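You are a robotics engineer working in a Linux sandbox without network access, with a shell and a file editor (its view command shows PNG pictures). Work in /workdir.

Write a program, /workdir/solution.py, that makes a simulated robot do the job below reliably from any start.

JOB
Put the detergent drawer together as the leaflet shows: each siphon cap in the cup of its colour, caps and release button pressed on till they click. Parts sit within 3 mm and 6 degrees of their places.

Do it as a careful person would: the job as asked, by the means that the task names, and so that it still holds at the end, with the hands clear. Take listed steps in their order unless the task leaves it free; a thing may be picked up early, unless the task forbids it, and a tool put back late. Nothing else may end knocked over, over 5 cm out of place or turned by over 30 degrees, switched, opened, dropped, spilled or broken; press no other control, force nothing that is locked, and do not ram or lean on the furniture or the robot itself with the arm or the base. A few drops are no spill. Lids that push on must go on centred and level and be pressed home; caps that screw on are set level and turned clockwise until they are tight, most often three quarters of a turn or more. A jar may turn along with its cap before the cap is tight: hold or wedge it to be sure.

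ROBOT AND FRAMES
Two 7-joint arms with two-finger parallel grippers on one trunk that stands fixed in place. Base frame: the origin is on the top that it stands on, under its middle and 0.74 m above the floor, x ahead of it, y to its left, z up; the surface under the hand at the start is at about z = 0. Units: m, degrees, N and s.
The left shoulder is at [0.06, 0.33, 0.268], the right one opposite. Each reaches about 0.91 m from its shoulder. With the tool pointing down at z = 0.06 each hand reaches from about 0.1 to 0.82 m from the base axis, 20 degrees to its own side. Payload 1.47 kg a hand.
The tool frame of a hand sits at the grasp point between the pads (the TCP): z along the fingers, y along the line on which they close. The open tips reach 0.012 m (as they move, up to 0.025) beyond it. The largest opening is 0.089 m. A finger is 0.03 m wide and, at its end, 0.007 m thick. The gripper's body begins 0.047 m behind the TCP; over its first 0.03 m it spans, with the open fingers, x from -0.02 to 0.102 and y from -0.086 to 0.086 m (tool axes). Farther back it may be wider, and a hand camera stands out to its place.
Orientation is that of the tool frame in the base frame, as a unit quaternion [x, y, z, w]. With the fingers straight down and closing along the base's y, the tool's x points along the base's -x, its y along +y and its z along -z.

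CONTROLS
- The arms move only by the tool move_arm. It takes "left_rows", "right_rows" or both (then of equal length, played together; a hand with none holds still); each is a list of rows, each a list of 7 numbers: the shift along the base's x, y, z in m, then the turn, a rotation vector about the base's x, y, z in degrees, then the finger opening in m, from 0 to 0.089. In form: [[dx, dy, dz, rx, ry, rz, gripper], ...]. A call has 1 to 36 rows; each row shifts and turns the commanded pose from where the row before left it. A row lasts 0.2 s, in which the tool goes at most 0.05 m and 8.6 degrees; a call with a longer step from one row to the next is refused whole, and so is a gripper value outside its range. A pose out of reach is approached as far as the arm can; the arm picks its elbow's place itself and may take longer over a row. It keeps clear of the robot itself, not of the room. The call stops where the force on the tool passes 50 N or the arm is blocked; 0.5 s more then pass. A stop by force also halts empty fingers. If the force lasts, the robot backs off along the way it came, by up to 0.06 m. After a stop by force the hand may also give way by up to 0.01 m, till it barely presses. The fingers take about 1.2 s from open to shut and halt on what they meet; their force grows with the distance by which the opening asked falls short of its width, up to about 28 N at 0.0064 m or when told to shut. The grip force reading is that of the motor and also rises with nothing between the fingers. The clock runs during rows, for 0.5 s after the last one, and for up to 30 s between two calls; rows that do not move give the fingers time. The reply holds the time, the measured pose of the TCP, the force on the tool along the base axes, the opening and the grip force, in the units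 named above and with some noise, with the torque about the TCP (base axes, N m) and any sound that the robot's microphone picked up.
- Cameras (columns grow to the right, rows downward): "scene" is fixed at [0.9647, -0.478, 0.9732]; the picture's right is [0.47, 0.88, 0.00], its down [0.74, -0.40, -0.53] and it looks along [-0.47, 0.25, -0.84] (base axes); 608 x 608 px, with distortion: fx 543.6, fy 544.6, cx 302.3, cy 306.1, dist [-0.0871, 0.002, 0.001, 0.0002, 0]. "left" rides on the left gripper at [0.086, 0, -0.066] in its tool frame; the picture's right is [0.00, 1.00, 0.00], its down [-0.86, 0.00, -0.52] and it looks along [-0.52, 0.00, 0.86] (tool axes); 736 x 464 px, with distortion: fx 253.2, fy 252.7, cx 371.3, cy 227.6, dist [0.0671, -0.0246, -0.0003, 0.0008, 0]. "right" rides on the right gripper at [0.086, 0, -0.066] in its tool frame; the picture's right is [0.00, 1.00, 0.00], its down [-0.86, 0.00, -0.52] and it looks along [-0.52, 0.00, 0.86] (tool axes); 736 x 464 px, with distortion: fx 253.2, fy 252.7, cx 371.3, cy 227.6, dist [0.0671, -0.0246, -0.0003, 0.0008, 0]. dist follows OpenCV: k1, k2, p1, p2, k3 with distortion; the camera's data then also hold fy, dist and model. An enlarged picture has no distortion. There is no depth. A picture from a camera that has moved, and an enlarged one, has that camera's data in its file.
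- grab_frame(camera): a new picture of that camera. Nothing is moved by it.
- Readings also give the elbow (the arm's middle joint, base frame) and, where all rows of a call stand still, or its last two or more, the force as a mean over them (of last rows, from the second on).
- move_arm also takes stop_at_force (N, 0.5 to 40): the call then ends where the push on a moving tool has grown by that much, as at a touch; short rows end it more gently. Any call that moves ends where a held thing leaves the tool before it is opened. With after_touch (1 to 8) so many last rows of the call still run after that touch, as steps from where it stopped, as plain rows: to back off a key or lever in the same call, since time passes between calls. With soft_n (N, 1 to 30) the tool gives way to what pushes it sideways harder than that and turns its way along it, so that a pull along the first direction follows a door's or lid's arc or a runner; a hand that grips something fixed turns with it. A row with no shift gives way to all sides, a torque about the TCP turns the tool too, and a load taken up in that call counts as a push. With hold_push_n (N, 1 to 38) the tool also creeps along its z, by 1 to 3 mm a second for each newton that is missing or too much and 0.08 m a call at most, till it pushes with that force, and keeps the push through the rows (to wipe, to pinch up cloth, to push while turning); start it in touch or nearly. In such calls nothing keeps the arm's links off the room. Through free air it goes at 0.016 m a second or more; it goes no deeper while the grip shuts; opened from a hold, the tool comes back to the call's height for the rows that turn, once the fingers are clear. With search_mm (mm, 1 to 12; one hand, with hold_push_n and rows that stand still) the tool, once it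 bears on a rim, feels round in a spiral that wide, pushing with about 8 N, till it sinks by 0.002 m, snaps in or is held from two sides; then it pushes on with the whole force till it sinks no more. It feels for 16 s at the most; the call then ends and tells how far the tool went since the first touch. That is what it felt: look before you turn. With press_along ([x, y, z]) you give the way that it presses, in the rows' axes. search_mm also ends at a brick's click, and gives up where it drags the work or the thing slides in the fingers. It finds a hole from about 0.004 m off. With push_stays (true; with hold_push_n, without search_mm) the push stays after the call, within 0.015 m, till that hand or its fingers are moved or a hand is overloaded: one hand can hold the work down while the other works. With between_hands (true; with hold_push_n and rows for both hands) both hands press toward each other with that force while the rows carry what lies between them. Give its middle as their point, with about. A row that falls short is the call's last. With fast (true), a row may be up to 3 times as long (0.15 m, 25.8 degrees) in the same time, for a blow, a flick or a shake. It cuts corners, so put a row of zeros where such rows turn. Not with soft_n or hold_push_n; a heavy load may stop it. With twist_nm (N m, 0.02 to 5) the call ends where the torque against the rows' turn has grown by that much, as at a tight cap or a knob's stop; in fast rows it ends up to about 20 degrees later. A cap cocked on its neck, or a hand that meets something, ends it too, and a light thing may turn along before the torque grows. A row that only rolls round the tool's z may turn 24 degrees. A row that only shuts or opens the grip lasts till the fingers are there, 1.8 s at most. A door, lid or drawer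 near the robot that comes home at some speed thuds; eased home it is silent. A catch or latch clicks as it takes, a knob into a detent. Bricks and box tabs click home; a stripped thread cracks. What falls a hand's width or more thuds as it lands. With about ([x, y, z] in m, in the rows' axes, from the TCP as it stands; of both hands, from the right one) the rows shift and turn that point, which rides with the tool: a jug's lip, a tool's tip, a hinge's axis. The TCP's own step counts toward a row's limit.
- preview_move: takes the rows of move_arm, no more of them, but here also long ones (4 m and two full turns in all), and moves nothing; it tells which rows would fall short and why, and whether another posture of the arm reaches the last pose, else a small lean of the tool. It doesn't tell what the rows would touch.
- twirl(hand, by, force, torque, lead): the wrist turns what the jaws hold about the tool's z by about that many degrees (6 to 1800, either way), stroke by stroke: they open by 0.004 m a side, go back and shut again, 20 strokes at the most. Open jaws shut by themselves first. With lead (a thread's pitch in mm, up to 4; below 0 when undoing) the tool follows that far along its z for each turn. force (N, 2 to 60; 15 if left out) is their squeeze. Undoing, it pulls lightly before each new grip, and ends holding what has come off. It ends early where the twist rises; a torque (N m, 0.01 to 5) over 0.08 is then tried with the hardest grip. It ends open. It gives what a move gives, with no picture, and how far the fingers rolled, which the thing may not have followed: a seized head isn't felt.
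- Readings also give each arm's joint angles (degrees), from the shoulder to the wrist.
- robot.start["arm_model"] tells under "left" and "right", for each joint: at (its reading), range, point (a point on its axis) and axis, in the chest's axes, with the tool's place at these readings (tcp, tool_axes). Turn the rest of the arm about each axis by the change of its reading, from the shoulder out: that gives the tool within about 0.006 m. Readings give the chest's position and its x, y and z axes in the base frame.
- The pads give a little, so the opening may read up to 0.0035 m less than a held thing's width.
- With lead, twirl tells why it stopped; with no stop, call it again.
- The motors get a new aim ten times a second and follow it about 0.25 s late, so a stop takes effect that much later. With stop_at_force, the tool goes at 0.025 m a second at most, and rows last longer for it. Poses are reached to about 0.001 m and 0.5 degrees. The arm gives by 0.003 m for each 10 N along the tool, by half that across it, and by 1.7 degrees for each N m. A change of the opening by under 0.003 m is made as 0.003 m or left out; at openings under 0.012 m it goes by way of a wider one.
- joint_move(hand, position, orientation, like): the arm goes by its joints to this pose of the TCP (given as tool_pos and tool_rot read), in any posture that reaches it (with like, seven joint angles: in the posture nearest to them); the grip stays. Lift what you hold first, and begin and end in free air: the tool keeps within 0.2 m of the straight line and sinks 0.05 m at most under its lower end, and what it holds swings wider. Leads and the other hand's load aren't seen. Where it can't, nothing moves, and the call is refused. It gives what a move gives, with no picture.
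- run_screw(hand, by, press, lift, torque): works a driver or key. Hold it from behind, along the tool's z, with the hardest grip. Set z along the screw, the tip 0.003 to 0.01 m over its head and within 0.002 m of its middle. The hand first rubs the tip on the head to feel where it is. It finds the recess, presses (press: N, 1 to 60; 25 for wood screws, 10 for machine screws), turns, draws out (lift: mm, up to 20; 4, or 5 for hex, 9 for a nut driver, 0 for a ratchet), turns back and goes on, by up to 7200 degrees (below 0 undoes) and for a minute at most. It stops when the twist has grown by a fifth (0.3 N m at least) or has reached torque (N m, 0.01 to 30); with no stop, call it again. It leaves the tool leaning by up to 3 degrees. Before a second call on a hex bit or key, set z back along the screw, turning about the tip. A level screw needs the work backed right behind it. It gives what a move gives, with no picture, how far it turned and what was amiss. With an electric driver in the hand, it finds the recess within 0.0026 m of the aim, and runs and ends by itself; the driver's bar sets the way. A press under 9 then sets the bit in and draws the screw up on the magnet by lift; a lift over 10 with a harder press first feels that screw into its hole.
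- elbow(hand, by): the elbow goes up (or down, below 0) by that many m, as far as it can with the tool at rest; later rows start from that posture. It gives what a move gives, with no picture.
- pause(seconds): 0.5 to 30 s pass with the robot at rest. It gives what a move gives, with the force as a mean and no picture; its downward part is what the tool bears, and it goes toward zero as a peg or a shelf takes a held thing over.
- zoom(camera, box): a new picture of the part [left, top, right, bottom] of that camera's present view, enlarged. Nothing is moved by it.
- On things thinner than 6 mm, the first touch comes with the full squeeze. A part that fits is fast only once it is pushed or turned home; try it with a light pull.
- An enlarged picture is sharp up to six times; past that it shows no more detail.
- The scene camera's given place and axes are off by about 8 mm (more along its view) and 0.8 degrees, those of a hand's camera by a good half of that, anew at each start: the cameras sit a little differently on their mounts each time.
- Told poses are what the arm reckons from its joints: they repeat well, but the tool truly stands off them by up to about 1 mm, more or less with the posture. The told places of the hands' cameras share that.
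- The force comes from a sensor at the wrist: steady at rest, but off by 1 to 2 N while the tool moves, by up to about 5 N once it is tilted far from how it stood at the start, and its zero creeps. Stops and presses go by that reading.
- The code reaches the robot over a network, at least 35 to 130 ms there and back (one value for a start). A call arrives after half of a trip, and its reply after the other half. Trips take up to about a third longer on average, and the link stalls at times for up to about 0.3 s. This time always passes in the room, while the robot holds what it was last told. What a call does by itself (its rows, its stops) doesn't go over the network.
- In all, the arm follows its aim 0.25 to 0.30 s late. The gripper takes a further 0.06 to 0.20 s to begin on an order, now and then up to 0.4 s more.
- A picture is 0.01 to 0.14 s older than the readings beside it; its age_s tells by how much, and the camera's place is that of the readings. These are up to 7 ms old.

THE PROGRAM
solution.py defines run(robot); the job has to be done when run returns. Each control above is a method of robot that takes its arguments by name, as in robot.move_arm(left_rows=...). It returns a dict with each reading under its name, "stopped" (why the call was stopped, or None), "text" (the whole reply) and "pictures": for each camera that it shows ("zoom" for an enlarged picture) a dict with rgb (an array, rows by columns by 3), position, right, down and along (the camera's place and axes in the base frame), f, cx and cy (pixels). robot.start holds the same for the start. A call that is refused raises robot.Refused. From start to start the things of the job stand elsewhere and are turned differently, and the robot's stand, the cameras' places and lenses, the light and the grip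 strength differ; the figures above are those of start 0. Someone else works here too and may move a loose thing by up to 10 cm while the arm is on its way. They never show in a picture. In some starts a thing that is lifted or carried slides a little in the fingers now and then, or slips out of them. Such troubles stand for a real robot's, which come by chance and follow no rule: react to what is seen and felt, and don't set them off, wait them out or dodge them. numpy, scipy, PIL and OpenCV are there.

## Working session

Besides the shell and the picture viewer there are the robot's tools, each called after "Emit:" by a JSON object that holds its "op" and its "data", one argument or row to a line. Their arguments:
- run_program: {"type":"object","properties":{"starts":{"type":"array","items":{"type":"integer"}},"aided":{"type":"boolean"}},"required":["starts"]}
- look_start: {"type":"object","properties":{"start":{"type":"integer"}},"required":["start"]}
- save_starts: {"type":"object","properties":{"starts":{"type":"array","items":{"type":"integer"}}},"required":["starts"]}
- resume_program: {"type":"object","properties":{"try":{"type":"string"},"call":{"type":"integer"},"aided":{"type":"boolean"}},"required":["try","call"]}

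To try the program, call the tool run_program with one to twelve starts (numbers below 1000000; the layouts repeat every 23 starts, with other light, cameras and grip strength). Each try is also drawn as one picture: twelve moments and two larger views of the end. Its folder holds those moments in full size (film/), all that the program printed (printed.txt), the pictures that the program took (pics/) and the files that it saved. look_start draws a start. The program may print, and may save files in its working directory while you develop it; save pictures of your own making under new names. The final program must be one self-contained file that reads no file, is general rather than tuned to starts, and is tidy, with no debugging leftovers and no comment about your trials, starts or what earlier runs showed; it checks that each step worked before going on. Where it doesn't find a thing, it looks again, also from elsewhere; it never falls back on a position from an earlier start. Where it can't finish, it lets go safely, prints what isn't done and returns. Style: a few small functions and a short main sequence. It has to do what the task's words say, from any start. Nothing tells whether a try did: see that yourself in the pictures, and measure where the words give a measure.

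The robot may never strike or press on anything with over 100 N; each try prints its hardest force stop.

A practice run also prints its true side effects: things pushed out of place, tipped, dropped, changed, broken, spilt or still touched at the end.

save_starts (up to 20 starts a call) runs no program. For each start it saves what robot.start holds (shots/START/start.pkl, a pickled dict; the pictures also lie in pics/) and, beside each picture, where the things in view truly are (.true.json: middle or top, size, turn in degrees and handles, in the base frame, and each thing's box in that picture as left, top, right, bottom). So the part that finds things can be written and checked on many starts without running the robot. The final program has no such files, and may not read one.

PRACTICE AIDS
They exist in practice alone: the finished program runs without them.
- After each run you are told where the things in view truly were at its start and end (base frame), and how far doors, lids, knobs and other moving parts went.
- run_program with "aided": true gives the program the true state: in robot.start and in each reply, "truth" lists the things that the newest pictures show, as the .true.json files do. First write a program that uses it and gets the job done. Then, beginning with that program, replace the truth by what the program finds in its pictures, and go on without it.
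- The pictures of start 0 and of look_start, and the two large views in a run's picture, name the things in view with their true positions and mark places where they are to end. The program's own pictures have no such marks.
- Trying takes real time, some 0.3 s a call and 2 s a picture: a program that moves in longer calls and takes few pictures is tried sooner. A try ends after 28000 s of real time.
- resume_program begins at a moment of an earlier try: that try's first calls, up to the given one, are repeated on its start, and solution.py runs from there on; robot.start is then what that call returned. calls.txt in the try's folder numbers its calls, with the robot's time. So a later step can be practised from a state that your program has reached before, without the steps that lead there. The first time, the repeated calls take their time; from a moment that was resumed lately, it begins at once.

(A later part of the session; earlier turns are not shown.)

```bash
                            if lap > 1 or not self.has_view(spot):
                                self.face(spot, 260, self.heading() + 90 if lap > 1 else None)
                            self.identify(missing, spot)
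                        except Setback:
                            continue
            if all(thing.known for thing in things):
                return
            self.look_round(next(thing for thing in things if not thing.known), lap)
        raise Setback('not found: ' + ', '.join(thing.name for thing in things if not thing.known))

    def look_round(self, thing, lap):
        """Takes a new overview, from over the thing's last place at first, and from farther off in later laps."""
        middle = np.append(self.arm.base[:2] / 2 + [280, 0], 0) if thing.T is None else thing.centre() * [1, 1, 0]
        self.overview = []
        for turn in (0, 180):
            heading = self.heading() + turn + 60 * lap
            self.face(middle + (lap > 1) * 150 * pose(turn=heading * Z)[:3, 0], 330, heading)
            self.overview.append(self.view())
        self.overview.append(self.scene_view())

    def track(self, thing, view=None, spread=None):
        """Corrects a known thing's pose by a picture. Tells whether it was seen there."""
        found = fit(view or self.view_of(thing), thing, thing.T, self.spread * .6 if spread is None else spread, self.others(thing))
        if found.quality > .62:
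            thing.seen_at(found.T)
        return found.quality > .62

    def track_load(self, view):
        """Measures how the part sits in the fingers."""
        arm, part = self.arm, self.arm.load
        for spread in ([1, .7, 2, 1, 2, 1], [5, 1.5, 6, 3, 10, 3], [10, 2, 10, 4, 25, 4]):
            found = fit(view, part, part.T, np.array(spread), self.others(part), arm.T[:3, :3])
            if found.quality > .7:
                part.T, arm.grip = found.T, inv(arm.T) @ found.T
                return
        raise Setback(f'the {part.name} is not seen in the fingers')

    def take_stock(self):
        """Gets to know the leaflet, the camera and the places of all things."""
        views = self.survey()
        for _ in range(4):
            self.find([self.drawer])
            try:
                self.calibrate()
                break
            except Setback as setback:
                print(setback)
        for view in views:
            view.T = view.told @ self.arm.mount
        self.find(self.parts)
        divider, flap = self.parts[:2]
        self.block.seen_at(flap.T @ pose([0, 22 * np.sign(carry(inv(flap.T), divider.centre())[0, 1]), -8]))
        flap.riders = [self.block]
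        places = [thing.centre() for thing in self.things] + [self.leaflet[:3, 3], self.arm.base, 0 * Z]
        self.top = ConvexHull(np.array(places)[:, :2]).equations
E
cat > src/e_plan.py <<'E'


# ---------------------------------------------------------------- planning

PLAY = 8
REGRASP = 2
Grasp = namedtuple('Grasp', 'tool width cost')


def grasps_of(part):
    """The ways to hold a part: the tool's poses in the part's frame, the widths, and costs for a poor hold."""
    found = []
    for axis, box in part.handles:
        middle, half = as_boxes([box])[0]
        width, face = 2 * half[axis], np.where(np.arange(3) == axis, 0, half)
        patch = np.unique(np.array(list(itertools.product(np.linspace(-.93, .93, 14), repeat=3))) * face, axis=0)
        upright = pose(turn=[-90 * Z, 0 * Z, 90 * X][axis]) @ spins(180)[:, None] @ spins(15, Y)
        turns, depth, aside = (np.array(column) for column in zip(*itertools.product(
            upright.reshape(-1, 4, 4), (3, 5, 8, 11, 14, 17), (-12, 0, 12))))
        tip = fingertip(width)
        tools = turns @ pose(np.c_[aside, 0 * depth, depth - tip - abs(turns[:, :3, 2]) @ face])
        local = carry(inv(tools), patch)
        area = ((abs(local[..., 0]) < 15.5) & (abs(local[..., 2] - tip + 19) < 18.5)).mean(1) * 4 * face[face > 0].prod()
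        tools = pose(middle) @ tools
        free = box_gap(hand_boxes(width, min(89, width + PLAY)), tools, part.boxes) > .25
        found += [Grasp(tool, width, 12 / np.sqrt(a) + abs(x) / 40) for tool, a, x in zip(tools[free], area[free], aside[free]) if a > 9]
    return Grasp(*map(np.array, zip(*found)))


class Planner:
    """Weighs the ways to bring one part to its seat. All costs are infinite for what cannot be done."""

    def __init__(self, bench, part):
        self.bench, self.part, self.grasps = bench, part, grasps_of(part)
        self.twins = part.twins[::15] if len(part.twins) > 2 else part.twins
        self.onward = self.direct = self.stand_cost = None

    def lean_cost(self, tools, boxes):
        """The cost of the tool's lean, on a bare table."""
        lean = np.degrees(np.arccos(np.clip(-tools[:, 2, 2], -1, 1)))
        lowest = (tools[:, None, 2, :3] * boxes[:, 0] - abs(tools[:, None, 2, :3]) * boxes[:, 1]).sum(2).min(1) + tools[:, 2, 3]
        return np.where((lean < 66) & (lowest > .6), (lean / 45) ** 2 + lean / 60 + (90 * tools[:, 2, 1]) ** 2 / 100, np.inf)

    def crowd_cost(self, tools, boxes):
        """The cost of coming near the other things."""
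        gap = np.full(len(tools), 50.)
        for other in self.bench.others(self.part):
            local = inv(other.T) @ tools
            near = np.flatnonzero(box_gap(boxes, local, other.outer) < 12) if norm(local[:, :3, 3]).min() < 350 else []
            if len(near):
                gap[near] = np.minimum(gap[near], box_gap(boxes, local[near], other.boxes))
        return np.where(gap > .8, 1 / np.maximum(gap, .8), np.inf)

    def place_cost(self, tools, boxes):
        cost = self.lean_cost(tools, boxes)
        live = np.isfinite(cost)
        if live.any():
            cost[live] += self.crowd_cost(tools[live], boxes)
        return cost

    def by_width(self, cost_of, tools, which):
        """A cost for the tool poses of the grasps numbered in which, each with the hand opened for that grasp."""
        cost, widths = np.empty(len(tools)), self.grasps.width[which]
        for width in np.unique(widths):
            cost[widths == width] = cost_of(tools[widths == width], hand_boxes(width, min(89, width + PLAY)))
        return cost

    def reach(self, tools, boxes, under=45):
        return self.bench.arm.reach(tools, boxes, HEADROOM + under - tools[:, 2, 3].clip(max=HEADROOM + under - 1))

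    def reach_cost(self, tools, boxes):
        """The cost of the arm's posture; nearly equal poses are worked out only once."""
        keys = np.round(tools[:, :3].reshape(len(tools), -1) / ([.1, .1, .1, 25] * 3))
        _, first, back = np.unique(keys, axis=0, return_index=True, return_inverse=True)
        return self.reach(tools[first], boxes)[1][back.ravel()]

    def release_heights(self, tools, boxes):
        """For tool poses that seat the part: how high over them the fingers have room to let go, and the cost."""
        heights = np.arange(0, self.part.drop + 1, 3)
        cost = np.array([self.place_cost(raised(tools, height), boxes) + height / 8 for height in heights])
        return heights[cost.argmin(0)], cost.min(0) + 2 * self.lean_cost(raised(tools, 50), boxes)

    def pairs(self, T, cost):
        """The tool poses of the grasps with a finite cost, for all twins of the part's pose T; and the grasps' numbers."""
        which = np.flatnonzero(np.isfinite(cost))
        return (T @ self.twins[:, None] @ self.grasps.tool[which]).reshape(-1, 4, 4), np.tile(which, len(self.twins))

    def look_ahead(self):
        """Works out what it costs to seat the part from each grasp on, directly or by way of set-downs."""
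        grasps, part, every = self.grasps, self.part, np.arange(len(self.grasps.cost))
        steep = -grasps.tool[:, 2, 2] > (.99 if part.stands[0][2, 2] > .99 else .7)
        tools, which = self.pairs(part.home(), np.where(steep, 0, np.inf))
        cost = self.by_width(lambda *args: self.release_heights(*args)[1], tools, which)
        live = np.isfinite(cost)
        if live.any():
            cost[live] += self.by_width(self.reach_cost, raised(tools[live], 9), which[live])
        self.direct = np.full(len(every), np.inf)
        np.minimum.at(self.direct, which, cost)
        ease = np.array([self.by_width(self.lean_cost, stand @ grasps.tool, every) for stand in part.stands])
        self.onward = self.direct
        for _ in range(4):
            self.stand_cost = (ease + grasps.cost + self.onward).min(1)
            self.onward = np.minimum(self.direct, (ease + self.stand_cost[:, None]).min(0) + REGRASP)
        self.next_stand = (ease + self.stand_cost[:, None]).argmin(0)

    def best_pick(self, T):
        """The best grasp on the part at pose T: its cost to the end, its number and the tool's pose."""
        tools, which = self.pairs(T, self.onward)
        cost = self.by_width(self.lean_cost, tools, which) + (self.grasps.cost + self.onward)[which]
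        best = np.inf, None, None
        order = np.argsort(cost)[:np.isfinite(cost).sum()]
        for chunk in (order[k:k + 150] for k in range(0, len(order), 150)):
            if cost[chunk[0]] + 1 > best[0]:
                break
            total = cost[chunk] + self.by_width(self.crowd_cost, tools[chunk], which[chunk])
            chunk, total = chunk[np.isfinite(total)], total[np.isfinite(total)]
            if len(chunk):
                total += self.by_width(self.reach_cost, tools[chunk], which[chunk])
                if total.min() < best[0]:
                    best = total.min(), which[chunk[total.argmin()]], tools[chunk[total.argmin()]]
        return best

    def best_seating(self):
        """For the part as it is held: the posture over the seat and the height at which to let go, or None."""
        arm, part = self.bench.arm, self.part
        tools = part.home() @ self.twins @ inv(arm.grip)
        boxes = hand_boxes(arm.width, arm.width + PLAY)
        heights, cost = self.release_heights(tools, boxes)
        postures, reach_cost = arm.reach(raised(tools, heights), arm.boxes(), HEADROOM - part.home()[2, 3] - heights)
        best = (cost + reach_cost).argmin()
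        return (postures[best], heights[best]) if np.isfinite(cost + reach_cost)[best] else None

    def free_spots(self):
        """A few roomy places on the table that lie well within the arm's reach."""
        bench = self.bench
        spots = np.array(list(itertools.product(range(0, 800, 25), range(-800, 800, 25), [0])), float)
        spots = spots[(spots[:, :2] @ bench.top[:, :2].T + bench.top[:, 2]).max(1) < 0]
        solids = [(other.T, other.outer) for other in bench.others(self.part)] + bench.arm.room
        room = np.min([ball_gap(carry(inv(T), spots[:, None] + 15 * Z), 0, boxes) for T, boxes in solids], 0)
        room = np.minimum(room, norm(spots) - 100)
        score = np.minimum(room, self.part.radius + 80) - np.maximum(0, abs(norm(spots - bench.arm.base) - 400) - 80) / 2
        score -= norm(spots - self.part.centre()) / 25
        for _ in range(8):
            best = score.argmax()
            yield spots[best]
            score[norm(spots - spots[best]) < 60] = -np.inf

    def best_set_down(self, number):
        """For the part as it is held: the posture over a place from which it can be taken well, and its pose there."""
        arm, part, index = self.bench.arm, self.part, self.next_stand[number]
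        stand = part.stands[index]
        stand = pose(-part.centre(stand) * [1, 1, 0]) @ stand
        best = np.inf, None, None
        for rank, spot in enumerate(self.free_spots()):
            poses = pose(spot) @ spins(30) @ stand
            tools = poses @ inv(arm.grip)
            boxes = np.vstack([hand_boxes(arm.width, min(89, arm.width + PLAY)), arm.boxes()[-1:]])
            postures, cost = arm.reach(tools, boxes, HEADROOM)
            cost += 5 * self.crowd_cost(tools, boxes + [0 * Z, [4, 4, 0]]) + rank / 5
            for k in np.argsort(cost)[:min(3, np.isfinite(cost).sum())]:
                total = cost[k] + min(self.best_pick(poses[k])[0], 99)
                if total < best[0]:
                    best = total, postures[k], poses[k]
                if best[0] < self.stand_cost[index] + 3.5:
                    return best[1:]
        if best[1] is None:
            raise Setback(f'no place to put the {part.name} down')
        return best[1:]
E
cat > src/f_job.py <<'E'


# ---------------------------------------------------------------- handling

TOUCH = 5
IN_PLACE = 2.3


def approach(bench, planner):
    """Brings the hand over the part and makes sure of the part's pose. Returns the grasp's number and the tool's pose."""
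    arm, part = bench.arm, planner.part
    for attempt in range(4):
        planner.look_ahead()
        cost, number, tool = planner.best_pick(part.T)
        if np.isinf(cost):
            raise Setback(f'no way to take the {part.name}')
        width, planned = planner.grasps.width[number], part.T
        postures, cost = planner.reach(tool[None], hand_boxes(width, min(89, width + PLAY)))
        if np.isinf(cost[0]):
            planner.grasps.cost[number] += 3
            continue
        arm.travel(postures[0])
        if arm.width < 60:
            arm.open_to(70)
        bench.look(part)
        if part.apart(planned, part.T) < 4:
            return number, part.twin(part.T, planned) @ inv(planned) @ tool
    raise Setback(f'the {part.name} does not stay where it was seen')


def pick_up(bench, planner):
    """Takes the part and lifts it. Returns the grasp's number."""
    arm, part = bench.arm, planner.part
    number, tool = approach(bench, planner)
    width, grip = planner.grasps.width[number], inv(tool) @ part.T
    planner.grasps.cost[number] += .2
    arm.open_to(width + PLAY)
    clear = carry(part.T, corners(part.outer))[:, 2].max() - carry(tool, corners(arm.boxes()[:2]))[:, 2].min() + 8
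    arm.move(raised(tool, clear), 100)
    before = part.T
    if not bench.track(part) or part.apart(before, part.T) > 4:
        part.known = False
        raise Setback(f'the {part.name} is not where it was')
    tool = part.twin(part.T, before) @ inv(grip)
    arm.move(raised(tool, clear))
    if not arm.move(tool, 25, stop_at_force=TOUCH) and norm(difference(arm.T, tool)[0]) > 2:
        raise Setback(f'the hand met something on its way to the {part.name}')
    arm.open_to(0)
    if not -4 < arm.width - width < 2.5 or arm.width < .6:
        raise Setback(f'the fingers missed the {part.name}')
    arm.load, arm.grip, part.riders = part, grip, []
    arm.move(raised(arm.T, 20), 40)
    arm.rise()
    bench.track_load(bench.view_of(part))
    return number


def let_go(arm):
    """Opens the fingers a little and draws them straight up."""
    arm.load = None
    arm.open_to(arm.width + PLAY)
    arm.move(raised(arm.T, 20), 50)
    arm.rise()


def set_down(bench, planner, number):
    """Puts the held part on a free place, so that it can be taken anew."""
    arm, part = bench.arm, planner.part
    posture, target = planner.best_set_down(number)
    arm.travel(posture)
    for height in (12, 4):
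        bench.track_load(bench.view_of(part))
        arm.move(raised(part.twin(target, part.T) @ inv(arm.grip), height), 80)
    arm.move(raised(arm.T, -6), 4, stop_at_force=3)
    let_go(arm)


def line_up(bench, part, height):
    """Holds the part exactly over its seat, by sight of both."""
    arm, drawer = bench.arm, bench.drawer
    for _ in range(4):
        before = drawer.T
        if not bench.track(drawer) or drawer.apart(before, drawer.T) > 6:
            drawer.known = False
            raise Setback('the drawer is not where it was')
        view = bench.view_of(part, *[part.host] * (part.host is not drawer))
        if part.host is not drawer:
            bench.track(part.host, view, np.array([1, 1, .2, .2, .2, 1]))
        bench.track_load(view)
        target = raised(part.twin(part.home(), part.T), height)
        if part.apart(part.T, target) < .6:
            break
        arm.move(target @ inv(arm.grip), 80)
    return target @ inv(arm.grip)


def insert(bench, part, posture, height):
    """Lowers the held part into its seat and lets go there."""
    arm = bench.arm
    arm.travel(posture)
    for miss in ([0, 0], [0, 0], [.6, 0], [-.6, 0], [0, .6], [0, -.6]):
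        above = line_up(bench, part, part.entry + 5)
        above = pose(arm.T[:3, :3] @ [*miss, 0] * [1, 1, 0]) @ above
        arm.move(above)
        seat = raised(above, height - part.entry - 5)
        if arm.move(raised(above, -11), 6, stop_at_force=TOUCH):
            arm.move(seat, 12, stop_at_force=TOUCH + 2)
        if arm.T[2, 3] - seat[2, 3] < (10 if part.clicks else 3):
            return let_go(arm)
        arm.move(raised(arm.T, above[2, 3] - arm.T[2, 3]), 40)
    raise Setback(f'the {part.name} does not go in')


def press(bench, planner, force):
    """Presses on the part's top with the shut fingertips. Tells whether that made a click."""
    arm, part = bench.arm, planner.part
    tops = np.array([carry(part.T, middle + half * Z)[0] for middle, half in as_boxes([box for _, box in part.handles])])
    top = tops[tops[:, 2].argmax()]
    tools = pose(top + fingertip(0) * Z) @ spins(15) @ DOWN
    boxes = hand_boxes(0, 0)
    postures, cost = planner.reach(tools, boxes)
    cost += planner.crowd_cost(raised(tools, part.home()[2, 3] - part.T[2, 3]), boxes)
    if np.isinf(cost.min()):
        raise Setback(f'no way to press the {part.name}')
    arm.travel(postures[cost.argmin()])
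    arm.open_to(0)
    tool = tools[cost.argmin()]
    arm.move(raised(tool, 6), 80)
    arm.move(raised(tool, part.home()[2, 3] - part.T[2, 3] - 16), 5, stop_at_force=force)
    clicked = 'click' in arm.text
    arm.move(raised(arm.T, 20), 50)
    arm.rise()
    return clicked


def misfit(bench, part):
    """How far the part is from its seat, as it shows beside the drawer."""
    if not bench.track(bench.drawer):
        bench.drawer.known = False
        raise Setback('the drawer is not where it was')
    if not bench.track(part, spread=np.array([1, 1, 3, 1.5, 1.5, 1.5])):
        part.known = False
        raise Setback(f'the {part.name} is not where it was put')
    return part.apart(part.T, part.home())


def fit_part(bench, part):
    """Works on one part till it is seen in its seat. Tells whether that came about."""
    arm, planner, number = bench.arm, Planner(bench, part), None
    for _ in range(14):
        try:
            bench.find([bench.drawer, part])
            if not arm.load and norm(part.centre() - part.centre(part.home())) < 12:
                if part.clicks or misfit(bench, part) > IN_PLACE:
                    press(bench, planner, 40 if part.clicks else 10)
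                if misfit(bench, part) < IN_PLACE:
                    bench.drawer.riders.append(part)
                    return True
            if not arm.load:
                number = pick_up(bench, planner)
            seating = planner.best_seating() if planner.direct[number] < planner.onward[number] + .5 else None
            if seating:
                insert(bench, part, *seating)
            else:
                set_down(bench, planner, number)
        except Setback as setback:
            print(f'{part.name}: {setback}')
            recover(bench, part)
    return False


def recover(bench, part):
    """Gets the hand clear after a setback, and gives up a part that is no longer in the fingers."""
    arm = bench.arm
    if arm.load and arm.width < .6 or not arm.load:
        arm.load, part.known = None, False
        arm.open_to(arm.width + PLAY)
    arm.rise()


def run(robot):
    bench = Bench(robot)
    bench.take_stock()
    for part in bench.parts:
        if not fit_part(bench, part):
            print('not done:', part.name)
            break
    bench.arm.move(raised(bench.arm.T, 80))
E
python3 - <<'E'
s=open('/workdir/src/c_vision.py').read()
s=s.replace("def __init__(self, picture, mount, screens):","def __init__(self, picture, mount, cast):")
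s=s.replace("        self.cast, self.colours = np.zeros(2), {}\n        self.clear = ~self.outline(screens)\n","        self.cast, self.colours = cast, {}\n        self.clear = np.ones(self.size[::-1], bool)\n\n    def leave_out(self, solids):\n        self.clear &= ~self.outline(solids)\n")
s=s.replace("    return pose(best * [1, 1, 0], best * Z), score(best[None], 0)[0] / abs(weights).sum()","    return pose(best * [1, 1, 0], best * Z)")
open('/workdir/src/c_vision.py','w').write(s)
s=open('/workdir/src/d_scene.py').read()
s=s.replace('''    def track(self, thing, view=None''','''    def look(self, thing):
        """Makes sure of a thing's pose from close by, from other sides too while it is in doubt."""
        for turn in (0, 90, 90):
            if turn:
                self.face(thing.centre(), 110, self.heading() + turn)
            seen, sure = self.identify([thing], thing.centre())
            if not seen:
                thing.known = False
                raise Setback(f'the {thing.name} is not where it was')
            if sure:
                return

    def track(self, thing, view=None''')
open('/workdir/src/d_scene.py','w').write(s)
E
./build.sh; wc sol.py; python3 -c "import sol"
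```

```text
 1396  9131 71372 sol.py
```

```bash
cd /workdir && ls && cat build.sh && wc src/*.py && cat src/a_base.py
```

```text
__pycache__
build.sh
dev.py
pics
runs
shots
sol.py
solution.py
src
start0
tmp
#!/bin/sh
cd /workdir; cat src/[a-z]_*.py > sol.py
  285  1978 13478 src/a_base.py
  251  1773 13400 src/b_robot.py
  256  1859 14280 src/c_vision.py
  248  1562 13258 src/d_scene.py
  168  1126  9507 src/e_plan.py
  188   833  7449 src/f_job.py
 1396  9131 71372 total
"""Puts the detergent drawer together as its leaflet shows. Lengths are in mm, angles in degrees.

Each part is found by fitting a model of its edges to the hand camera's pictures. A grasp is planned that suits
both where the part lies and where it belongs, with a set-down between if need be. The part is lined up in the
hand against the drawer, lowered by feel, and checked by sight.
"""
import itertools
import time
from collections import namedtuple

import cv2
import numpy as np
from scipy.optimize import least_squares
from scipy.spatial import ConvexHull
from scipy.spatial.transform import Rotation

# ---------------------------------------------------------------- geometry

X, Y, Z = np.eye(3)
CORNERS = np.array(list(itertools.product((-1, 1), repeat=3)))
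inv = np.linalg.inv
chance = np.random.default_rng(0)


class Setback(Exception):
    """A step did not work."""


def norm(v):
    return np.sqrt((v * v).sum(-1))


def unit(v):
    return v / np.maximum(norm(v), 1e-9)[..., None]


def pose(place=(0, 0, 0), turn=(0, 0, 0)):
    """4 x 4 matrices from places and rotation vectors."""
    place, turn = np.broadcast_arrays(np.asarray(place, float), np.asarray(turn, float))
    T = np.zeros(place.shape[:-1] + (4, 4))
    T[..., :3, :3] = Rotation.from_rotvec(np.radians(turn).reshape(-1, 3)).as_matrix().reshape(place.shape + (3,))
    T[..., :3, 3], T[..., 3, 3] = place, 1
    return T


def spins(step, axis=Z):
    return pose(turn=np.arange(0, 360, step)[:, None] * axis)


def raised(T, height):
    return pose(np.multiply.outer(height, Z)) @ T


def carry(T, points):
    return points @ T[..., :3, :3].swapaxes(-1, -2) + T[..., None, :3, 3]


def difference(A, B):
    """The shift and the turn, in the base's axes, that take pose A to pose B."""
    R = B[..., :3, :3] @ A[..., :3, :3].swapaxes(-1, -2)
    turn = np.degrees(Rotation.from_matrix(R.reshape(-1, 3, 3)).as_rotvec()).reshape(R.shape[:-1])
    return B[..., :3, 3] - A[..., :3, 3], turn


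def moved(T, shift, turn, about):
    """Pose T turned about a point and shifted, in the base's axes."""
    return pose(about + shift, turn) @ pose(-about) @ T


def as_boxes(rows):
    """Rows of (x0, x1, y0, y1, z0, z1) as rows of (middle, half size)."""
    ends = np.array([row[:6] for row in rows], float).reshape(-1, 3, 2)
    return np.stack([ends.mean(2), np.ptp(ends, axis=2) / 2], 1)


def corners(boxes):
    return (boxes[:, :1] + boxes[:, 1:] * CORNERS).reshape(-1, 3)


def bounds(points):
    return as_boxes([np.c_[points.min(0), points.max(0)].ravel()])


def box_gap(boxes, T, others):
    """How far the boxes, placed by each pose T, stay from the other boxes at least."""
    own = T[:, :3, :3].swapaxes(1, 2)
    crossed = unit(np.cross(own[:, :, None], np.eye(3)).reshape(-1, 9, 3) + 1e-6)
    axes = np.concatenate([own, np.broadcast_to(np.eye(3), own.shape), crossed], 1).swapaxes(1, 2)
    apart = abs((carry(T, boxes[:, 0]) @ axes)[:, :, None] - (others[:, 0] @ axes)[:, None])
    return (apart - (boxes[:, 1] @ abs(own @ axes))[:, :, None] - (others[:, 1] @ abs(axes))[:, None]).max(3).min((1, 2))


def ball_gap(points, radii, boxes):
    """How far each set of balls stays from the boxes."""
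    return np.min([(norm(np.maximum(abs(points - middle) - half, 0)) - radii).min(-1) for middle, half in boxes], 0)


def hidden(points, eye, boxes):
    """Which points have one of the boxes between them and the eye."""
    slope = 1 / (eye - points + 1e-9)[:, None]
    middle, half = (boxes[:, 0] - points[:, None]) * slope, (boxes[:, 1] - .45) * abs(slope)
    enter, leave = (middle - half).max(2), (middle + half).min(2)
    return (enter < leave) & (leave > 0) & (enter < 1)


# ---------------------------------------------------------------- the things

def box_edges(boxes, bevels):
    """Points along the boxes' edges, as rows of (point, stretch of edge, normal, normal, radius, box number)."""
    for number, ((middle, half), bevel) in enumerate(zip(boxes, bevels)):
        for axis, i, j in itertools.product(range(3), (-1, 1), (-1, 1)):
            along, u, v = np.roll(np.eye(3), -axis, 0)
            count = int(np.clip(half[axis] / 2, 1, 25))
            for t in (np.arange(count) + .5) / count * 2 - 1:
                point = middle + (half - bevel) * (t * along + i * u + j * v)
                beside = point + (bevel + .4 * np.array([[1, -1], [-1, 1], [1, 1]])) @ [i * u, j * v]
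                if not (abs(beside[:, None] - boxes[:, 0]) < boxes[:, 1]).all(2).any():
                    yield [*point, *along * 2 * half / count, *i * u, *j * v, bevel, number]


def round_edges(x, y, outline):
    """The same for the rims and flanks of a turned shape, whose outline is a list of (radius, z)."""
    steps = unit(np.diff(outline, axis=0))
    for (radius, z), before, after in zip(outline[1:], steps, steps[1:]):
        if before[0] * after[1] > before[1] * after[0]:
            for out in spins(15)[:, :3, 0]:
                yield [*[x, y, z] + radius * out, *np.cross(Z, out) * radius / 3, *before[1] * out - before[0] * Z,
                       *after[1] * out - after[0] * Z, 0, -1]
    for (radius, low), (upper, high) in zip(outline, outline[1:]):
        if radius == upper:
            for z, i, j in itertools.product(np.arange(low + 1.5, high, 3), (-1, 1), (-1, 1)):
                yield [x, y, z, *3 * Z, *i * X, *j * Y, radius, -2]


class Thing:
    """A shape of bevelled boxes and turned pieces. T is its pose when last seen; its riders move with it."""

    def __init__(self, name, colour, boxes=(), rounds=(), symmetry=360):
        self.name, self.colour = name, colour
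        self.T, self.known, self.riders = None, False, []
        self.twins = spins(symmetry)
        shafts = [(x, y, r, low, top) for x, y, outline in rounds
                  for (r, low), (upper, _), (_, top) in zip(outline, outline[1:], outline[2:]) if r == upper and top > low]
        self.boxes, self.cores = (as_boxes([*boxes, *[(x - k * r, x + k * r, y - k * r, y + k * r, low, top)
                                                      for x, y, r, low, top in shafts]]) for k in (1, .7))
        self.solids = [corners(box[None]) for box in self.boxes[:len(boxes)]]
        self.solids += [np.vstack([r * spins(30)[:, :3, 0] + [x, y, z] for z in (low, high)]) for x, y, r, low, high in shafts]
        self.edges = np.array([*box_edges(self.boxes[:len(boxes)], [box[6] for box in boxes]),
                               *[row for shape in rounds for row in round_edges(*shape)]])
        self.outer = bounds(corners(self.boxes))
        self.middle, self.radius = self.outer[0, 0], norm(self.outer[0, 1])
        self.rests = self.stable_rests()

    def stable_rests(self):
        """The different poses in which the thing can stay on a table, upright first."""
        weight = np.average(self.boxes[:, 0], 0, self.boxes[:, 1].prod(1))
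        planes = ConvexHull(corners(self.boxes)).equations
        rests = []
        for *down, offset in sorted(planes.tolist(), key=lambda plane: (round(plane[2], 3), plane[0])):
            rest = pose(-offset * Z, np.degrees(Rotation.align_vectors([-Z], [down])[0].as_rotvec()))
            height = carry(rest, weight)[0, 2]
            foot = weight + height * (np.array(down) + .13 * spins(45)[:, :3, 0] @ rest[:3, :3])
            known = any((self.twins[:, :3, :3] @ down @ -other[2, :3]).max() > .999 for other in rests)
            if (foot @ planes[:, :3].T + planes[:, 3]).max() < .01 and not known:
                rests.append(rest)
        return rests

    def centre(self, T=None):
        return carry(self.T if T is None else T, self.middle)[..., 0, :]

    def seen_at(self, T):
        for rider in self.riders:
            rider.T = self.twin(T, self.T) @ inv(self.T) @ rider.T
        self.T, self.known = self.twin(T, self.T) if self.riders else T, True

    def twin(self, T, near):
        """Of the poses that are the same as T by symmetry, the one most like near."""
        options = T @ self.twins
        return options[(options[:, :3, :3] * near[:3, :3]).sum((1, 2)).argmax()]

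    def apart(self, A, B):
        """How far the thing's corners lie apart in two poses."""
        return norm(carry(A - self.twin(B, A), corners(self.outer))).max()

    def edges_seen(self, eye):
        """The edge points that show from the eye (own frame), their tangents and normals, and which are outline."""
        points, tangents, first, second = self.edges[:, :12].reshape(-1, 4, 3).swapaxes(0, 1)
        radius, number = self.edges[:, 12:].T
        rays = unit(points - eye)
        facing = (first * rays).sum(1), (second * rays).sum(1)
        outline = facing[0] * facing[1] < 0
        across = unit(np.cross(tangents, rays))
        across *= np.sign((across * (first + second)).sum(1))[:, None]
        normals = np.where(outline[:, None], across, unit(first + second))
        points = points + radius[:, None] * normals
        shown = outline | (np.maximum(*facing) < -.1) & (number > -2) & (radius < 2)
        shown &= ~(hidden(points + .2 * normals, eye, self.cores) & (number[:, None] != np.arange(len(self.cores)))).any(1)
        return points[shown], tangents[shown], normals[shown], outline[shown]


class Part(Thing):
    """A thing to be fitted.

    seat is its place in the frame of its host, entry how high over the seat it first meets the host, and drop how
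    high over the seat it may be let go. Each handle is a closing axis and a box by which it can be held.
    """

    def __init__(self, name, colour, host, seat, entry, drop, handles, clicks=False, **shape):
        super().__init__(name, colour, **shape)
        self.host, self.seat, self.entry, self.drop, self.handles, self.clicks = host, seat, entry, drop, handles, clicks
        self.stands = list(self.rests)

    def home(self):
        return self.host.T @ self.seat


def tray(x, y, height, floor):
    return [(-x, 3 - x, -y, y, 0, height, .5), (x - 3, x, -y, y, 0, height, .5), (3 - x, x - 3, -y, 3 - y, 0, height, .5),
            (3 - x, x - 3, y - 3, y, 0, height, .5), (3 - x, x - 3, 3 - y, y - 3, 0, floor, .5)]


def post(radius, low, high):
    return [(radius, low), (radius, high - 1), (radius - 1, high)]


def make_drawer():
    boxes = tray(100, 60, 46, 4) + [(x - 1.5, x + 1.5, 9, 57, 4, 16, .5) for x in (54, -6, -90)]
    for s in (-1, 1):
        boxes += [(91 * end, 97 * end, 2.4 * s, 5.4 * s, 4, 46, .5) for end in (-1, 1)]
        boxes += [(40 + 2.4 * s, 40 + 5.4 * s, -57, -51, 4, 46, .5), (40 + 2.4 * s, 40 + 5.4 * s, -51, -8, 4, 14, .5),
                  (-104, -100, 36 * s - 3, 36 * s + 3, 0, 42, .5), (-107, -104, 36 * s - 7, 36 * s + 7, 0, 42, .5)]
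    drawer = Thing('drawer', 'white', boxes, [(76, 31, post(9, 4, 30) + post(4, 30, 43) + [(0, 43)])])
    del drawer.rests[1:]
    return drawer


def make_block():
    rails = [(-60, 60, y + 2.4 * s, y + 9 * s, 8, 20, .5) for y in (-22, 22) for s in (-1, 1)]
    return Thing('block', 'table', [(-75, 75, -36, 36, 0, 8, .5), *rails], symmetry=180)


def make_plate(name, colour, drawer, seat, x, height, tab, top):
    boxes = [(-x, x, -2, 2, 0, height, .5), (-tab, tab, -2, 2, height, top, .5)]
    part = Part(name, colour, drawer, seat, 42, 12, [(0, boxes[1])], boxes=boxes, symmetry=180)
    part.rests.insert(0, pose(8 * Z))
    return part


def make_cup(name, colour, drawer, seat, x, stem):
    walls = [(0, (s * x, s * (x - 3), -16, 16, 16, 32)) for s in (-1, 1)]
    return Part(name, colour, drawer, seat, 42, 9, walls, boxes=tray(x, 26.5, 32, 3), rounds=[(stem, 0, post(4, 3, 26) + [(0, 26)])])


def make_cap(name, colour, host, seat, radius, length, entry):
    outline = [(4.3, 3), (4.3, .9), (5.2, 0), (radius, 0), (radius, length - 1.5), (radius - 1.5, length), (0, length)]
    handles = [(1, (-4, 4, -radius, radius, length - 20, length - 1.5))]
    return Part(name, colour, host, seat, entry, 9, handles, clicks=True, rounds=[(0, 0, outline)], symmetry=1)


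def make_cover(drawer):
    boxes = [(-70, 70, -26.5, 26.5, 0, 4, 0), (1, 7, -18, 18, 4, 18, 1.3)]
    holes = [(x, 0, [(r + 1, 4), (r, 4), (r, 3)]) for x, r in ((-54, 8.7), (-22, 14.8), (28, 11.8), (55, 8.7))]
    return Part('cover', 'white', drawer, pose([-18, 29.5, 36]), 15, 6, [(0, boxes[1])], boxes=boxes, rounds=holes)


def make_front(drawer):
    boxes = [(-12, 0, -70, 70, 0, 58, 2.5), (-19, -12, -40, 40, 42, 50, 1)]
    for y in (-36, 36):
        boxes += [(0, 7, y + 3.6 * s, y + 10.4 * s, 0, 42, 0) for s in (-1, 1)] + [(0, 7, y - 10.4, y + 10.4, 42, 45, 0)]
    handles = [(0, (-19, 0, -16, 16, 42, 50))] + [(0, (-12, 0, y - 16, y + 16, 40, 56)) for y in (-52, 0, 52)]
    return Part('front', 'white', drawer, pose([-107.4, 0, 0]), 42, 8, handles, boxes=boxes)


def make_parts(drawer):
    """The parts in the leaflet's order."""
    blue = make_cup('blue cup', 'blue', drawer, pose([-48, 29.5, 4]), 40, -24)
    green = make_cup('green cup', 'green', drawer, pose([24, 29.5, 4]), 28, 13)
    return [make_plate('divider', 'white', drawer, pose([0, 0, 4]), 96.5, 42, 16, 56),
            make_plate('flap', 'orange', drawer, pose([40, -29.5, 4], 90 * Z), 27, 38, 12, 54),
            blue, green,
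            make_cap('blue cap', 'blue', blue, pose([-24, 0, 3]), 8, 44, 23),
            make_cap('green cap', 'green', green, pose([13, 0, 3]), 8, 44, 23),
            make_cover(drawer),
            make_cap('button', 'red', drawer, pose([76, 31, 30]), 9, 26, 13),
            make_front(drawer)]
```

```bash
cd /workdir && cat src/b_robot.py
```

```text
# ---------------------------------------------------------------- the robot's shape

JOINT_OFFSETS = np.array([[0, 0, 0], [0, 0, 0], [0, 0, 293], [52.5, 0, 0], [-77.5, 0, 342.5], [0, 0, 0], [-76, 0, 97]])
JOINT_LOW = np.array([-172, -113, -172, 0, -172, -92, -172])
JOINT_HIGH = np.array([172, 115, 172, 178, 172, 175, 172])
FLANGE = pose(150 * Z, 180 * Z)
CAMERA = pose([86.3, 0, -65.9], -31.13 * Y) @ pose(turn=90 * Z)
DOWN = pose(turn=180 * Y)
HEADROOM = 90
# The right arm stretched upward, from its shoulder: link, radius and the points along the link's middle.
LINKS = [(0, 63, [(0, 0, -300)]), (0, 47, [(0, 0, -268), (0, 0, -120)]), (1, 47, [(0, 0, -100), (0, -15, 0)]),
         (2, 45, [(0, 20, 0), (0, 70, 0), (0, 70, 105), (0, 0, 110), (0, 0, 190)]), (3, 45, [(0, 0, 190), (52, 15, 293)]),
         (4, 43, [(52, 0, 293), (52, -60, 293), (-15, -45, 370), (-25, 0, 390), (-25, 0, 480)]),
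         (5, 38, [(-25, 0, 480), (-25, -65, 570), (-25, -65, 635)]),
         (6, 40, [(-25, -40, 635), (-25, 0, 635), (-101, 0, 635), (-101, 0, 720)]), (6, 38, [(-55, 0, 660)])]
MAST = [(50, [(0, 0, 0), (0, 0, 40)]), (30, [(-85, 0, 80), (60, 0, 85)]), (26, [(0, 0, 90), (-230, 0, 900)])]
HAND = as_boxes([(-20, 30, -52, 52, -155, -47), (-38, 38, -38, 38, -190, -135), (-57, -20, -20, 20, -120, -82),
                 (30, 92, -15, 15, -112, -66), (92, 109, -15, 15, -100, -82)])


def beads(radius, path):
    """Balls along a path, as rows of (x, y, z, radius)."""
    path = np.array(path, float)
    points = [np.linspace(a, b, int(norm(b - a) // 45) + 1, endpoint=False) for a, b in zip(path, path[1:])]
    return [[*point, radius] for point in np.vstack([*points, path[-1]])]


MAST_BALLS = np.array([ball for radius, path in MAST for ball in beads(radius, path)])


def fingertip(opening):
    """How far the fingers reach beyond the tool's point."""
    return np.sqrt(55 ** 2 - (opening / 2 - 8.5) ** 2) - 29.7


def hand_boxes(least, most):
    """The room that the hand takes up, in the tool's frame, while it opens from least to most."""
    near, far = least / 2, most / 2
    tip = fingertip(np.clip(17, least, most))
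    finger = [(16, near + .6, far + 7, tip - 42, tip), (8, near + 1, far + 14, tip - 42, tip - 8),
              (13, near + 1, far + 24, tip - 60, tip - 34), (13, near + 10, far + 38, tip - 75, tip - 48),
              (13, near + 20, far + 50, tip - 85, tip - 58)]
    return np.vstack([as_boxes([(-x, x, s * a, s * b, low, high) for x, a, b, low, high in finger for s in (-1, 1)]), HAND])


class Skeleton:
    """The kinematics of one arm; all methods take many postures at once."""

    def __init__(self, side):
        mirror = -1 if side == 'left' else 1
        self.base = np.array([60, -330 * mirror, 0])
        self.signs = np.array([mirror, 1, mirror, 1, mirror, 1, mirror])
        rows = np.array([[link, *ball] for link, radius, path in LINKS for ball in beads(radius, path)])
        self.link, self.radii = rows[:, 0].astype(int), rows[:, 4]
        self.middles = (rows[:, 1:4] - np.cumsum([0 * Z, *JOINT_OFFSETS], 0)[self.link]) * [1, mirror, 1]

    def frames(self, q):
        """The frames of the shoulder, the seven links and the tool."""
        q = np.radians(np.atleast_2d(q)) * self.signs
        cos, sin = np.cos(q)[..., None], np.sin(q)[..., None]
        F = np.empty((len(q), 9, 4, 4))
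        F[:, 0] = np.eye(4)
        F[:, 0, :3, 3] = self.base + 268 * Z
        for k in range(7):
            A, B = F[:, k], F[:, k + 1]
            i, j = (2, 0) if k % 2 else (0, 1)
            B[:] = A
            B[:, :3, 3] += A[:, :3, :3] @ JOINT_OFFSETS[k]
            B[..., i], B[..., j] = A[..., i] * cos[:, k] + A[..., j] * sin[:, k], A[..., j] * cos[:, k] - A[..., i] * sin[:, k]
        F[:, 8] = F[:, 7] @ FLANGE
        return F

    def balls(self, F):
        return np.einsum('nbij,bj->nbi', F[:, self.link, :3, :3], self.middles) + F[:, self.link, :3, 3]

    def solve(self, T, q, rounds):
        """Postures near q for the tool poses T, and whether they get there within the joints' ranges."""
        for _ in range(rounds):
            F = self.frames(q)
            axes = F[:, np.arange(1, 8), :3, [2, 1, 2, 1, 2, 1, 2]].swapaxes(0, 1) * self.signs[:, None]
            J = np.concatenate([np.cross(axes, F[:, 8:, :3, 3] - F[:, 1:8, :3, 3]), 300 * axes], 2)
            shift, turn = difference(F[:, 8], T)
            error = np.c_[shift, 300 * np.radians(turn)]
            step = np.degrees(J @ np.linalg.solve(J.swapaxes(1, 2) @ J + 100 * np.eye(6), error[..., None]))[..., 0]
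            q = q + step / np.maximum(1, abs(step).max(1, keepdims=True) / 30)
            q[:, :6] = np.clip(q[:, :6], JOINT_LOW[:6], JOINT_HIGH[:6])
        return q, norm(error) < 3

    def postures(self, T, now):
        """Several postures, with the elbow swung differently, for each tool pose."""
        out = T[:, :3, 3] - self.base
        bearing = np.degrees(np.arctan2(out[:, 1], out[:, 0])) * self.signs[0]
        q = np.array([now, *[[swing, -10, -swing, 60, 0, 70, 0] for swing in (0, -35, 35, -70, 70)]]) + np.zeros((len(T), 1, 1))
        q[:, 1:, 0] += bearing[:, None]
        q, T = q.reshape(-1, 7), np.repeat(T, q.shape[1], 0)
        R = self.frames(q)[:, 8, :3, :3].swapaxes(1, 2) @ T[:, :3, :3]
        q[:, 6] += np.degrees(np.arctan2(R[:, 1, 0] - R[:, 0, 1], R[:, 0, 0] + R[:, 1, 1])) * self.signs[6]
        q, reached = self.solve(T, q, 14)
        q[:, 6] = (q[:, 6] + 180) % 360 - 180
        return q, reached


class Arm(Skeleton):
    """One arm of the robot. T is its tool's pose; load is the part in its fingers, and grip that part's pose there."""

    def __init__(self, robot, side):
        super().__init__(side)
        self.robot, self.side = robot, side
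        self.bias, self.mount, self.cast = np.zeros(3), np.eye(4), np.zeros(2)
        self.opening, self.load, self.grip = 89, None, None
        self.other, self.room = None, []
        self.read(robot.start)

    def read(self, reply):
        self.told = 1000 * np.array(reply[f'{self.side}_tool_pos'])
        self.T = pose(self.told + self.bias, np.degrees(Rotation.from_quat(reply[f'{self.side}_tool_rot']).as_rotvec()))
        self.q = np.array(reply[f'{self.side}_joint angles'])
        self.width = 1000 * reply[f'{self.side}_gripper_width']
        self.stopped, self.text = reply.get('stopped'), reply.get('text', '')
        if self.load:
            self.load.T = self.T @ self.grip

    def rows(self, shift, turn, count):
        return {f'{self.side}_rows': [[*map(float, shift / count / 1000), *map(float, turn / count), float(self.opening) / 1000]] * count}

    def move(self, target, speed=150, **options):
        """Moves the tool straight to a pose, at a speed in mm a second. Tells whether it went without a stop."""
        shift, turn = difference(self.T, target)
        count = int(max(norm(shift) / speed * 5, norm(turn) / 7)) + 1
        calls = (count + 35) // 36
        for _ in range(calls):
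            self.read(self.robot.move_arm(**self.rows(shift / calls, turn / calls, -(-count // calls)), **options))
            if self.stopped:
                break
        return not self.stopped

    def open_to(self, opening):
        self.opening = min(89, opening)
        self.move(self.T)

    def boxes(self):
        """The room that the hand and its load take up."""
        hand = hand_boxes(self.width, self.width)
        return np.vstack([hand, bounds(carry(self.grip, corners(self.load.outer)))]) if self.load else hand

    def solids(self, margin):
        """The arm as convex solids, to be left out of pictures."""
        ball = 1.2 * unit(np.vstack([CORNERS, np.eye(3), -np.eye(3)]))
        hand = hand_boxes(self.width, self.width) + [0 * Z, [margin] * 3]
        return [middle + (radius + 6) * ball for *middle, radius in [*self.own_balls(), *MAST_BALLS]] + \
               [carry(self.T, corners(box[None])) for box in hand]

    def own_balls(self):
        return np.c_[self.balls(self.frames(self.q))[0], self.radii]

    def fixed_balls(self):
        """The mast and the other arm."""
        hand = np.c_[carry(self.other.T, np.array([[0, 0, -30], [40, 0, -100]])), [95, 80]]
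        return np.vstack([MAST_BALLS, self.other.own_balls(), hand])

    def clearance(self, q, boxes):
        """By how much the arm and the hand's boxes keep more than their safe distance from all but the loose things."""
        F, fixed = self.frames(q), self.fixed_balls()
        tool, balls, radii, link = F[:, 8], self.balls(F), self.radii, self.link
        moving = balls[:, link > 1], radii[link > 1]

        def between(these, their_radii, those, those_radii):
            squares = (these ** 2).sum(-1)[..., None] + (those ** 2).sum(-1)[..., None, :] - 2 * these @ those.swapaxes(-1, -2)
            return (np.sqrt(abs(squares)) - their_radii[:, None] - those_radii).min((1, 2))

        near_hand = np.concatenate([balls[:, link < 4], np.broadcast_to(fixed[:, :3], (len(F), len(fixed), 3))], 1)
        gaps = [between(*moving, fixed[:, :3], fixed[:, 3]) - 15,
                between(balls[:, link > 4], radii[link > 4], balls[:, link < 3], radii[link < 3]) - 8,
                ball_gap(carry(inv(tool), near_hand), np.r_[radii[link < 4], fixed[:, 3]], boxes) - 5,
                (moving[0][..., 2] - moving[1]).min(1) - 70]
        for T, solid in self.room:
            gaps += [ball_gap(carry(inv(T), moving[0]), moving[1], solid) - 20, box_gap(boxes, inv(T) @ tool, solid) - 6]
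        return np.min(gaps, 0)

    def reach(self, T, boxes, rise=0):
        """For each tool pose the best posture, rise above it, from which the tool can come straight down; and its cost."""
        rise = rise + np.zeros(len(T))
        tops, reached = self.postures(raised(T, rise), self.q)
        each = len(tops) // len(T)
        cost = np.where(reached, abs(tops - self.q).max(1) / 250 + (abs(tops[:, 2]) / 120) ** 2, np.inf)
        q = tops.copy()
        for share in (1, .5, 0) if rise.any() else (1,):
            live = np.flatnonzero(np.isfinite(cost))
            if len(live):
                q[live], reached = self.solve(raised(T, rise * share)[live // each], q[live], 1 if share == 1 else 4)
                slack = np.minimum(q[live] - JOINT_LOW, JOINT_HIGH - q[live]).min(1)
                slack = np.minimum(slack, abs(q[live, 5]) - 10)
                gap = self.clearance(q[live], boxes)
                cost[live] += np.where(reached & (slack > 2) & (gap > 0), .4 * np.exp(-slack / 8) + .5 * np.exp(-abs(gap) / 8), np.inf)
        best = cost.reshape(-1, each).argmin(1) + each * np.arange(len(T))
        return tops[best], cost[best]

    def passable(self, starts, ends, steps):
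        """Which straight ways through the joints keep clear of everything."""
        boxes = self.boxes()
        shares = np.linspace(0, 1, steps + 2)[1:-1, None, None]
        q = (starts + shares * (ends - starts)).reshape(-1, 7)
        lowest = carry(self.frames(q)[:, 8], corners(boxes))[..., 2].min(1)
        return ((self.clearance(q, boxes) > -3) & (lowest > HEADROOM - 12)).reshape(steps, -1).all(0)

    def route(self, goal):
        """Postures that lead to the goal round all obstacles."""
        if self.passable(self.q, goal[None], 40)[0]:
            return [goal]
        for spread in (12, 20, 30, 30, 45, 45, 60, 60):
            ways = np.repeat([[self.q, goal]], 60, 0) + chance.normal(size=(60, 1, 7)) * spread
            ways[:30] = ways[:30].mean(1, keepdims=True)
            ways = np.clip(ways, JOINT_LOW + 5, JOINT_HIGH - 5)
            ways = np.concatenate([np.tile(self.q, (60, 1, 1)), ways, np.tile(goal, (60, 1, 1))], 1)
            for steps, leg in itertools.product((3, 25), range(3)):
                ways = ways[self.passable(ways[:, leg], ways[:, leg + 1], steps)] if len(ways) else ways
            if len(ways):
                return list(ways[abs(np.diff(ways, axis=1)).max(2).sum(1).argmin(), 1:])
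        raise Setback('no way there')

    def swing(self, goal):
        """Goes straight through the joints to a posture, in stretches that keep near the tool's straight line."""
        if abs(goal - self.q).max() < 1.5:
            return
        tools = self.frames(np.linspace(self.q, goal, 9))[:, 8]
        places = tools[:, :3, 3]
        if norm(places - np.linspace(places[0], places[-1], 9)).max() > 130 or places[:, 2].min() < places[[0, -1], 2].min() - 30:
            self.swing((self.q + goal) / 2)
            return self.swing(goal)
        try:
            self.read(self.robot.joint_move(hand=self.side, position=((places[-1] - self.bias) / 1000).tolist(), like=goal.tolist(),
                                            orientation=Rotation.from_matrix(tools[-1, :3, :3]).as_quat().tolist()))
        except self.robot.Refused as refusal:
            raise Setback(refusal) from None
        if self.stopped:
            raise Setback(self.stopped)

    def rise(self):
        """Lifts the hand and its load straight up over all loose things."""
        lowest = carry(self.T, corners(self.boxes()))[:, 2].min()
        if lowest < HEADROOM - 4 and not self.move(raised(self.T, HEADROOM - lowest), 100):
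            raise Setback(self.stopped)

    def travel(self, goal):
        """Goes to a posture."""
        self.rise()
        for q in self.route(goal):
            self.swing(q)
        time.sleep(.3)
```

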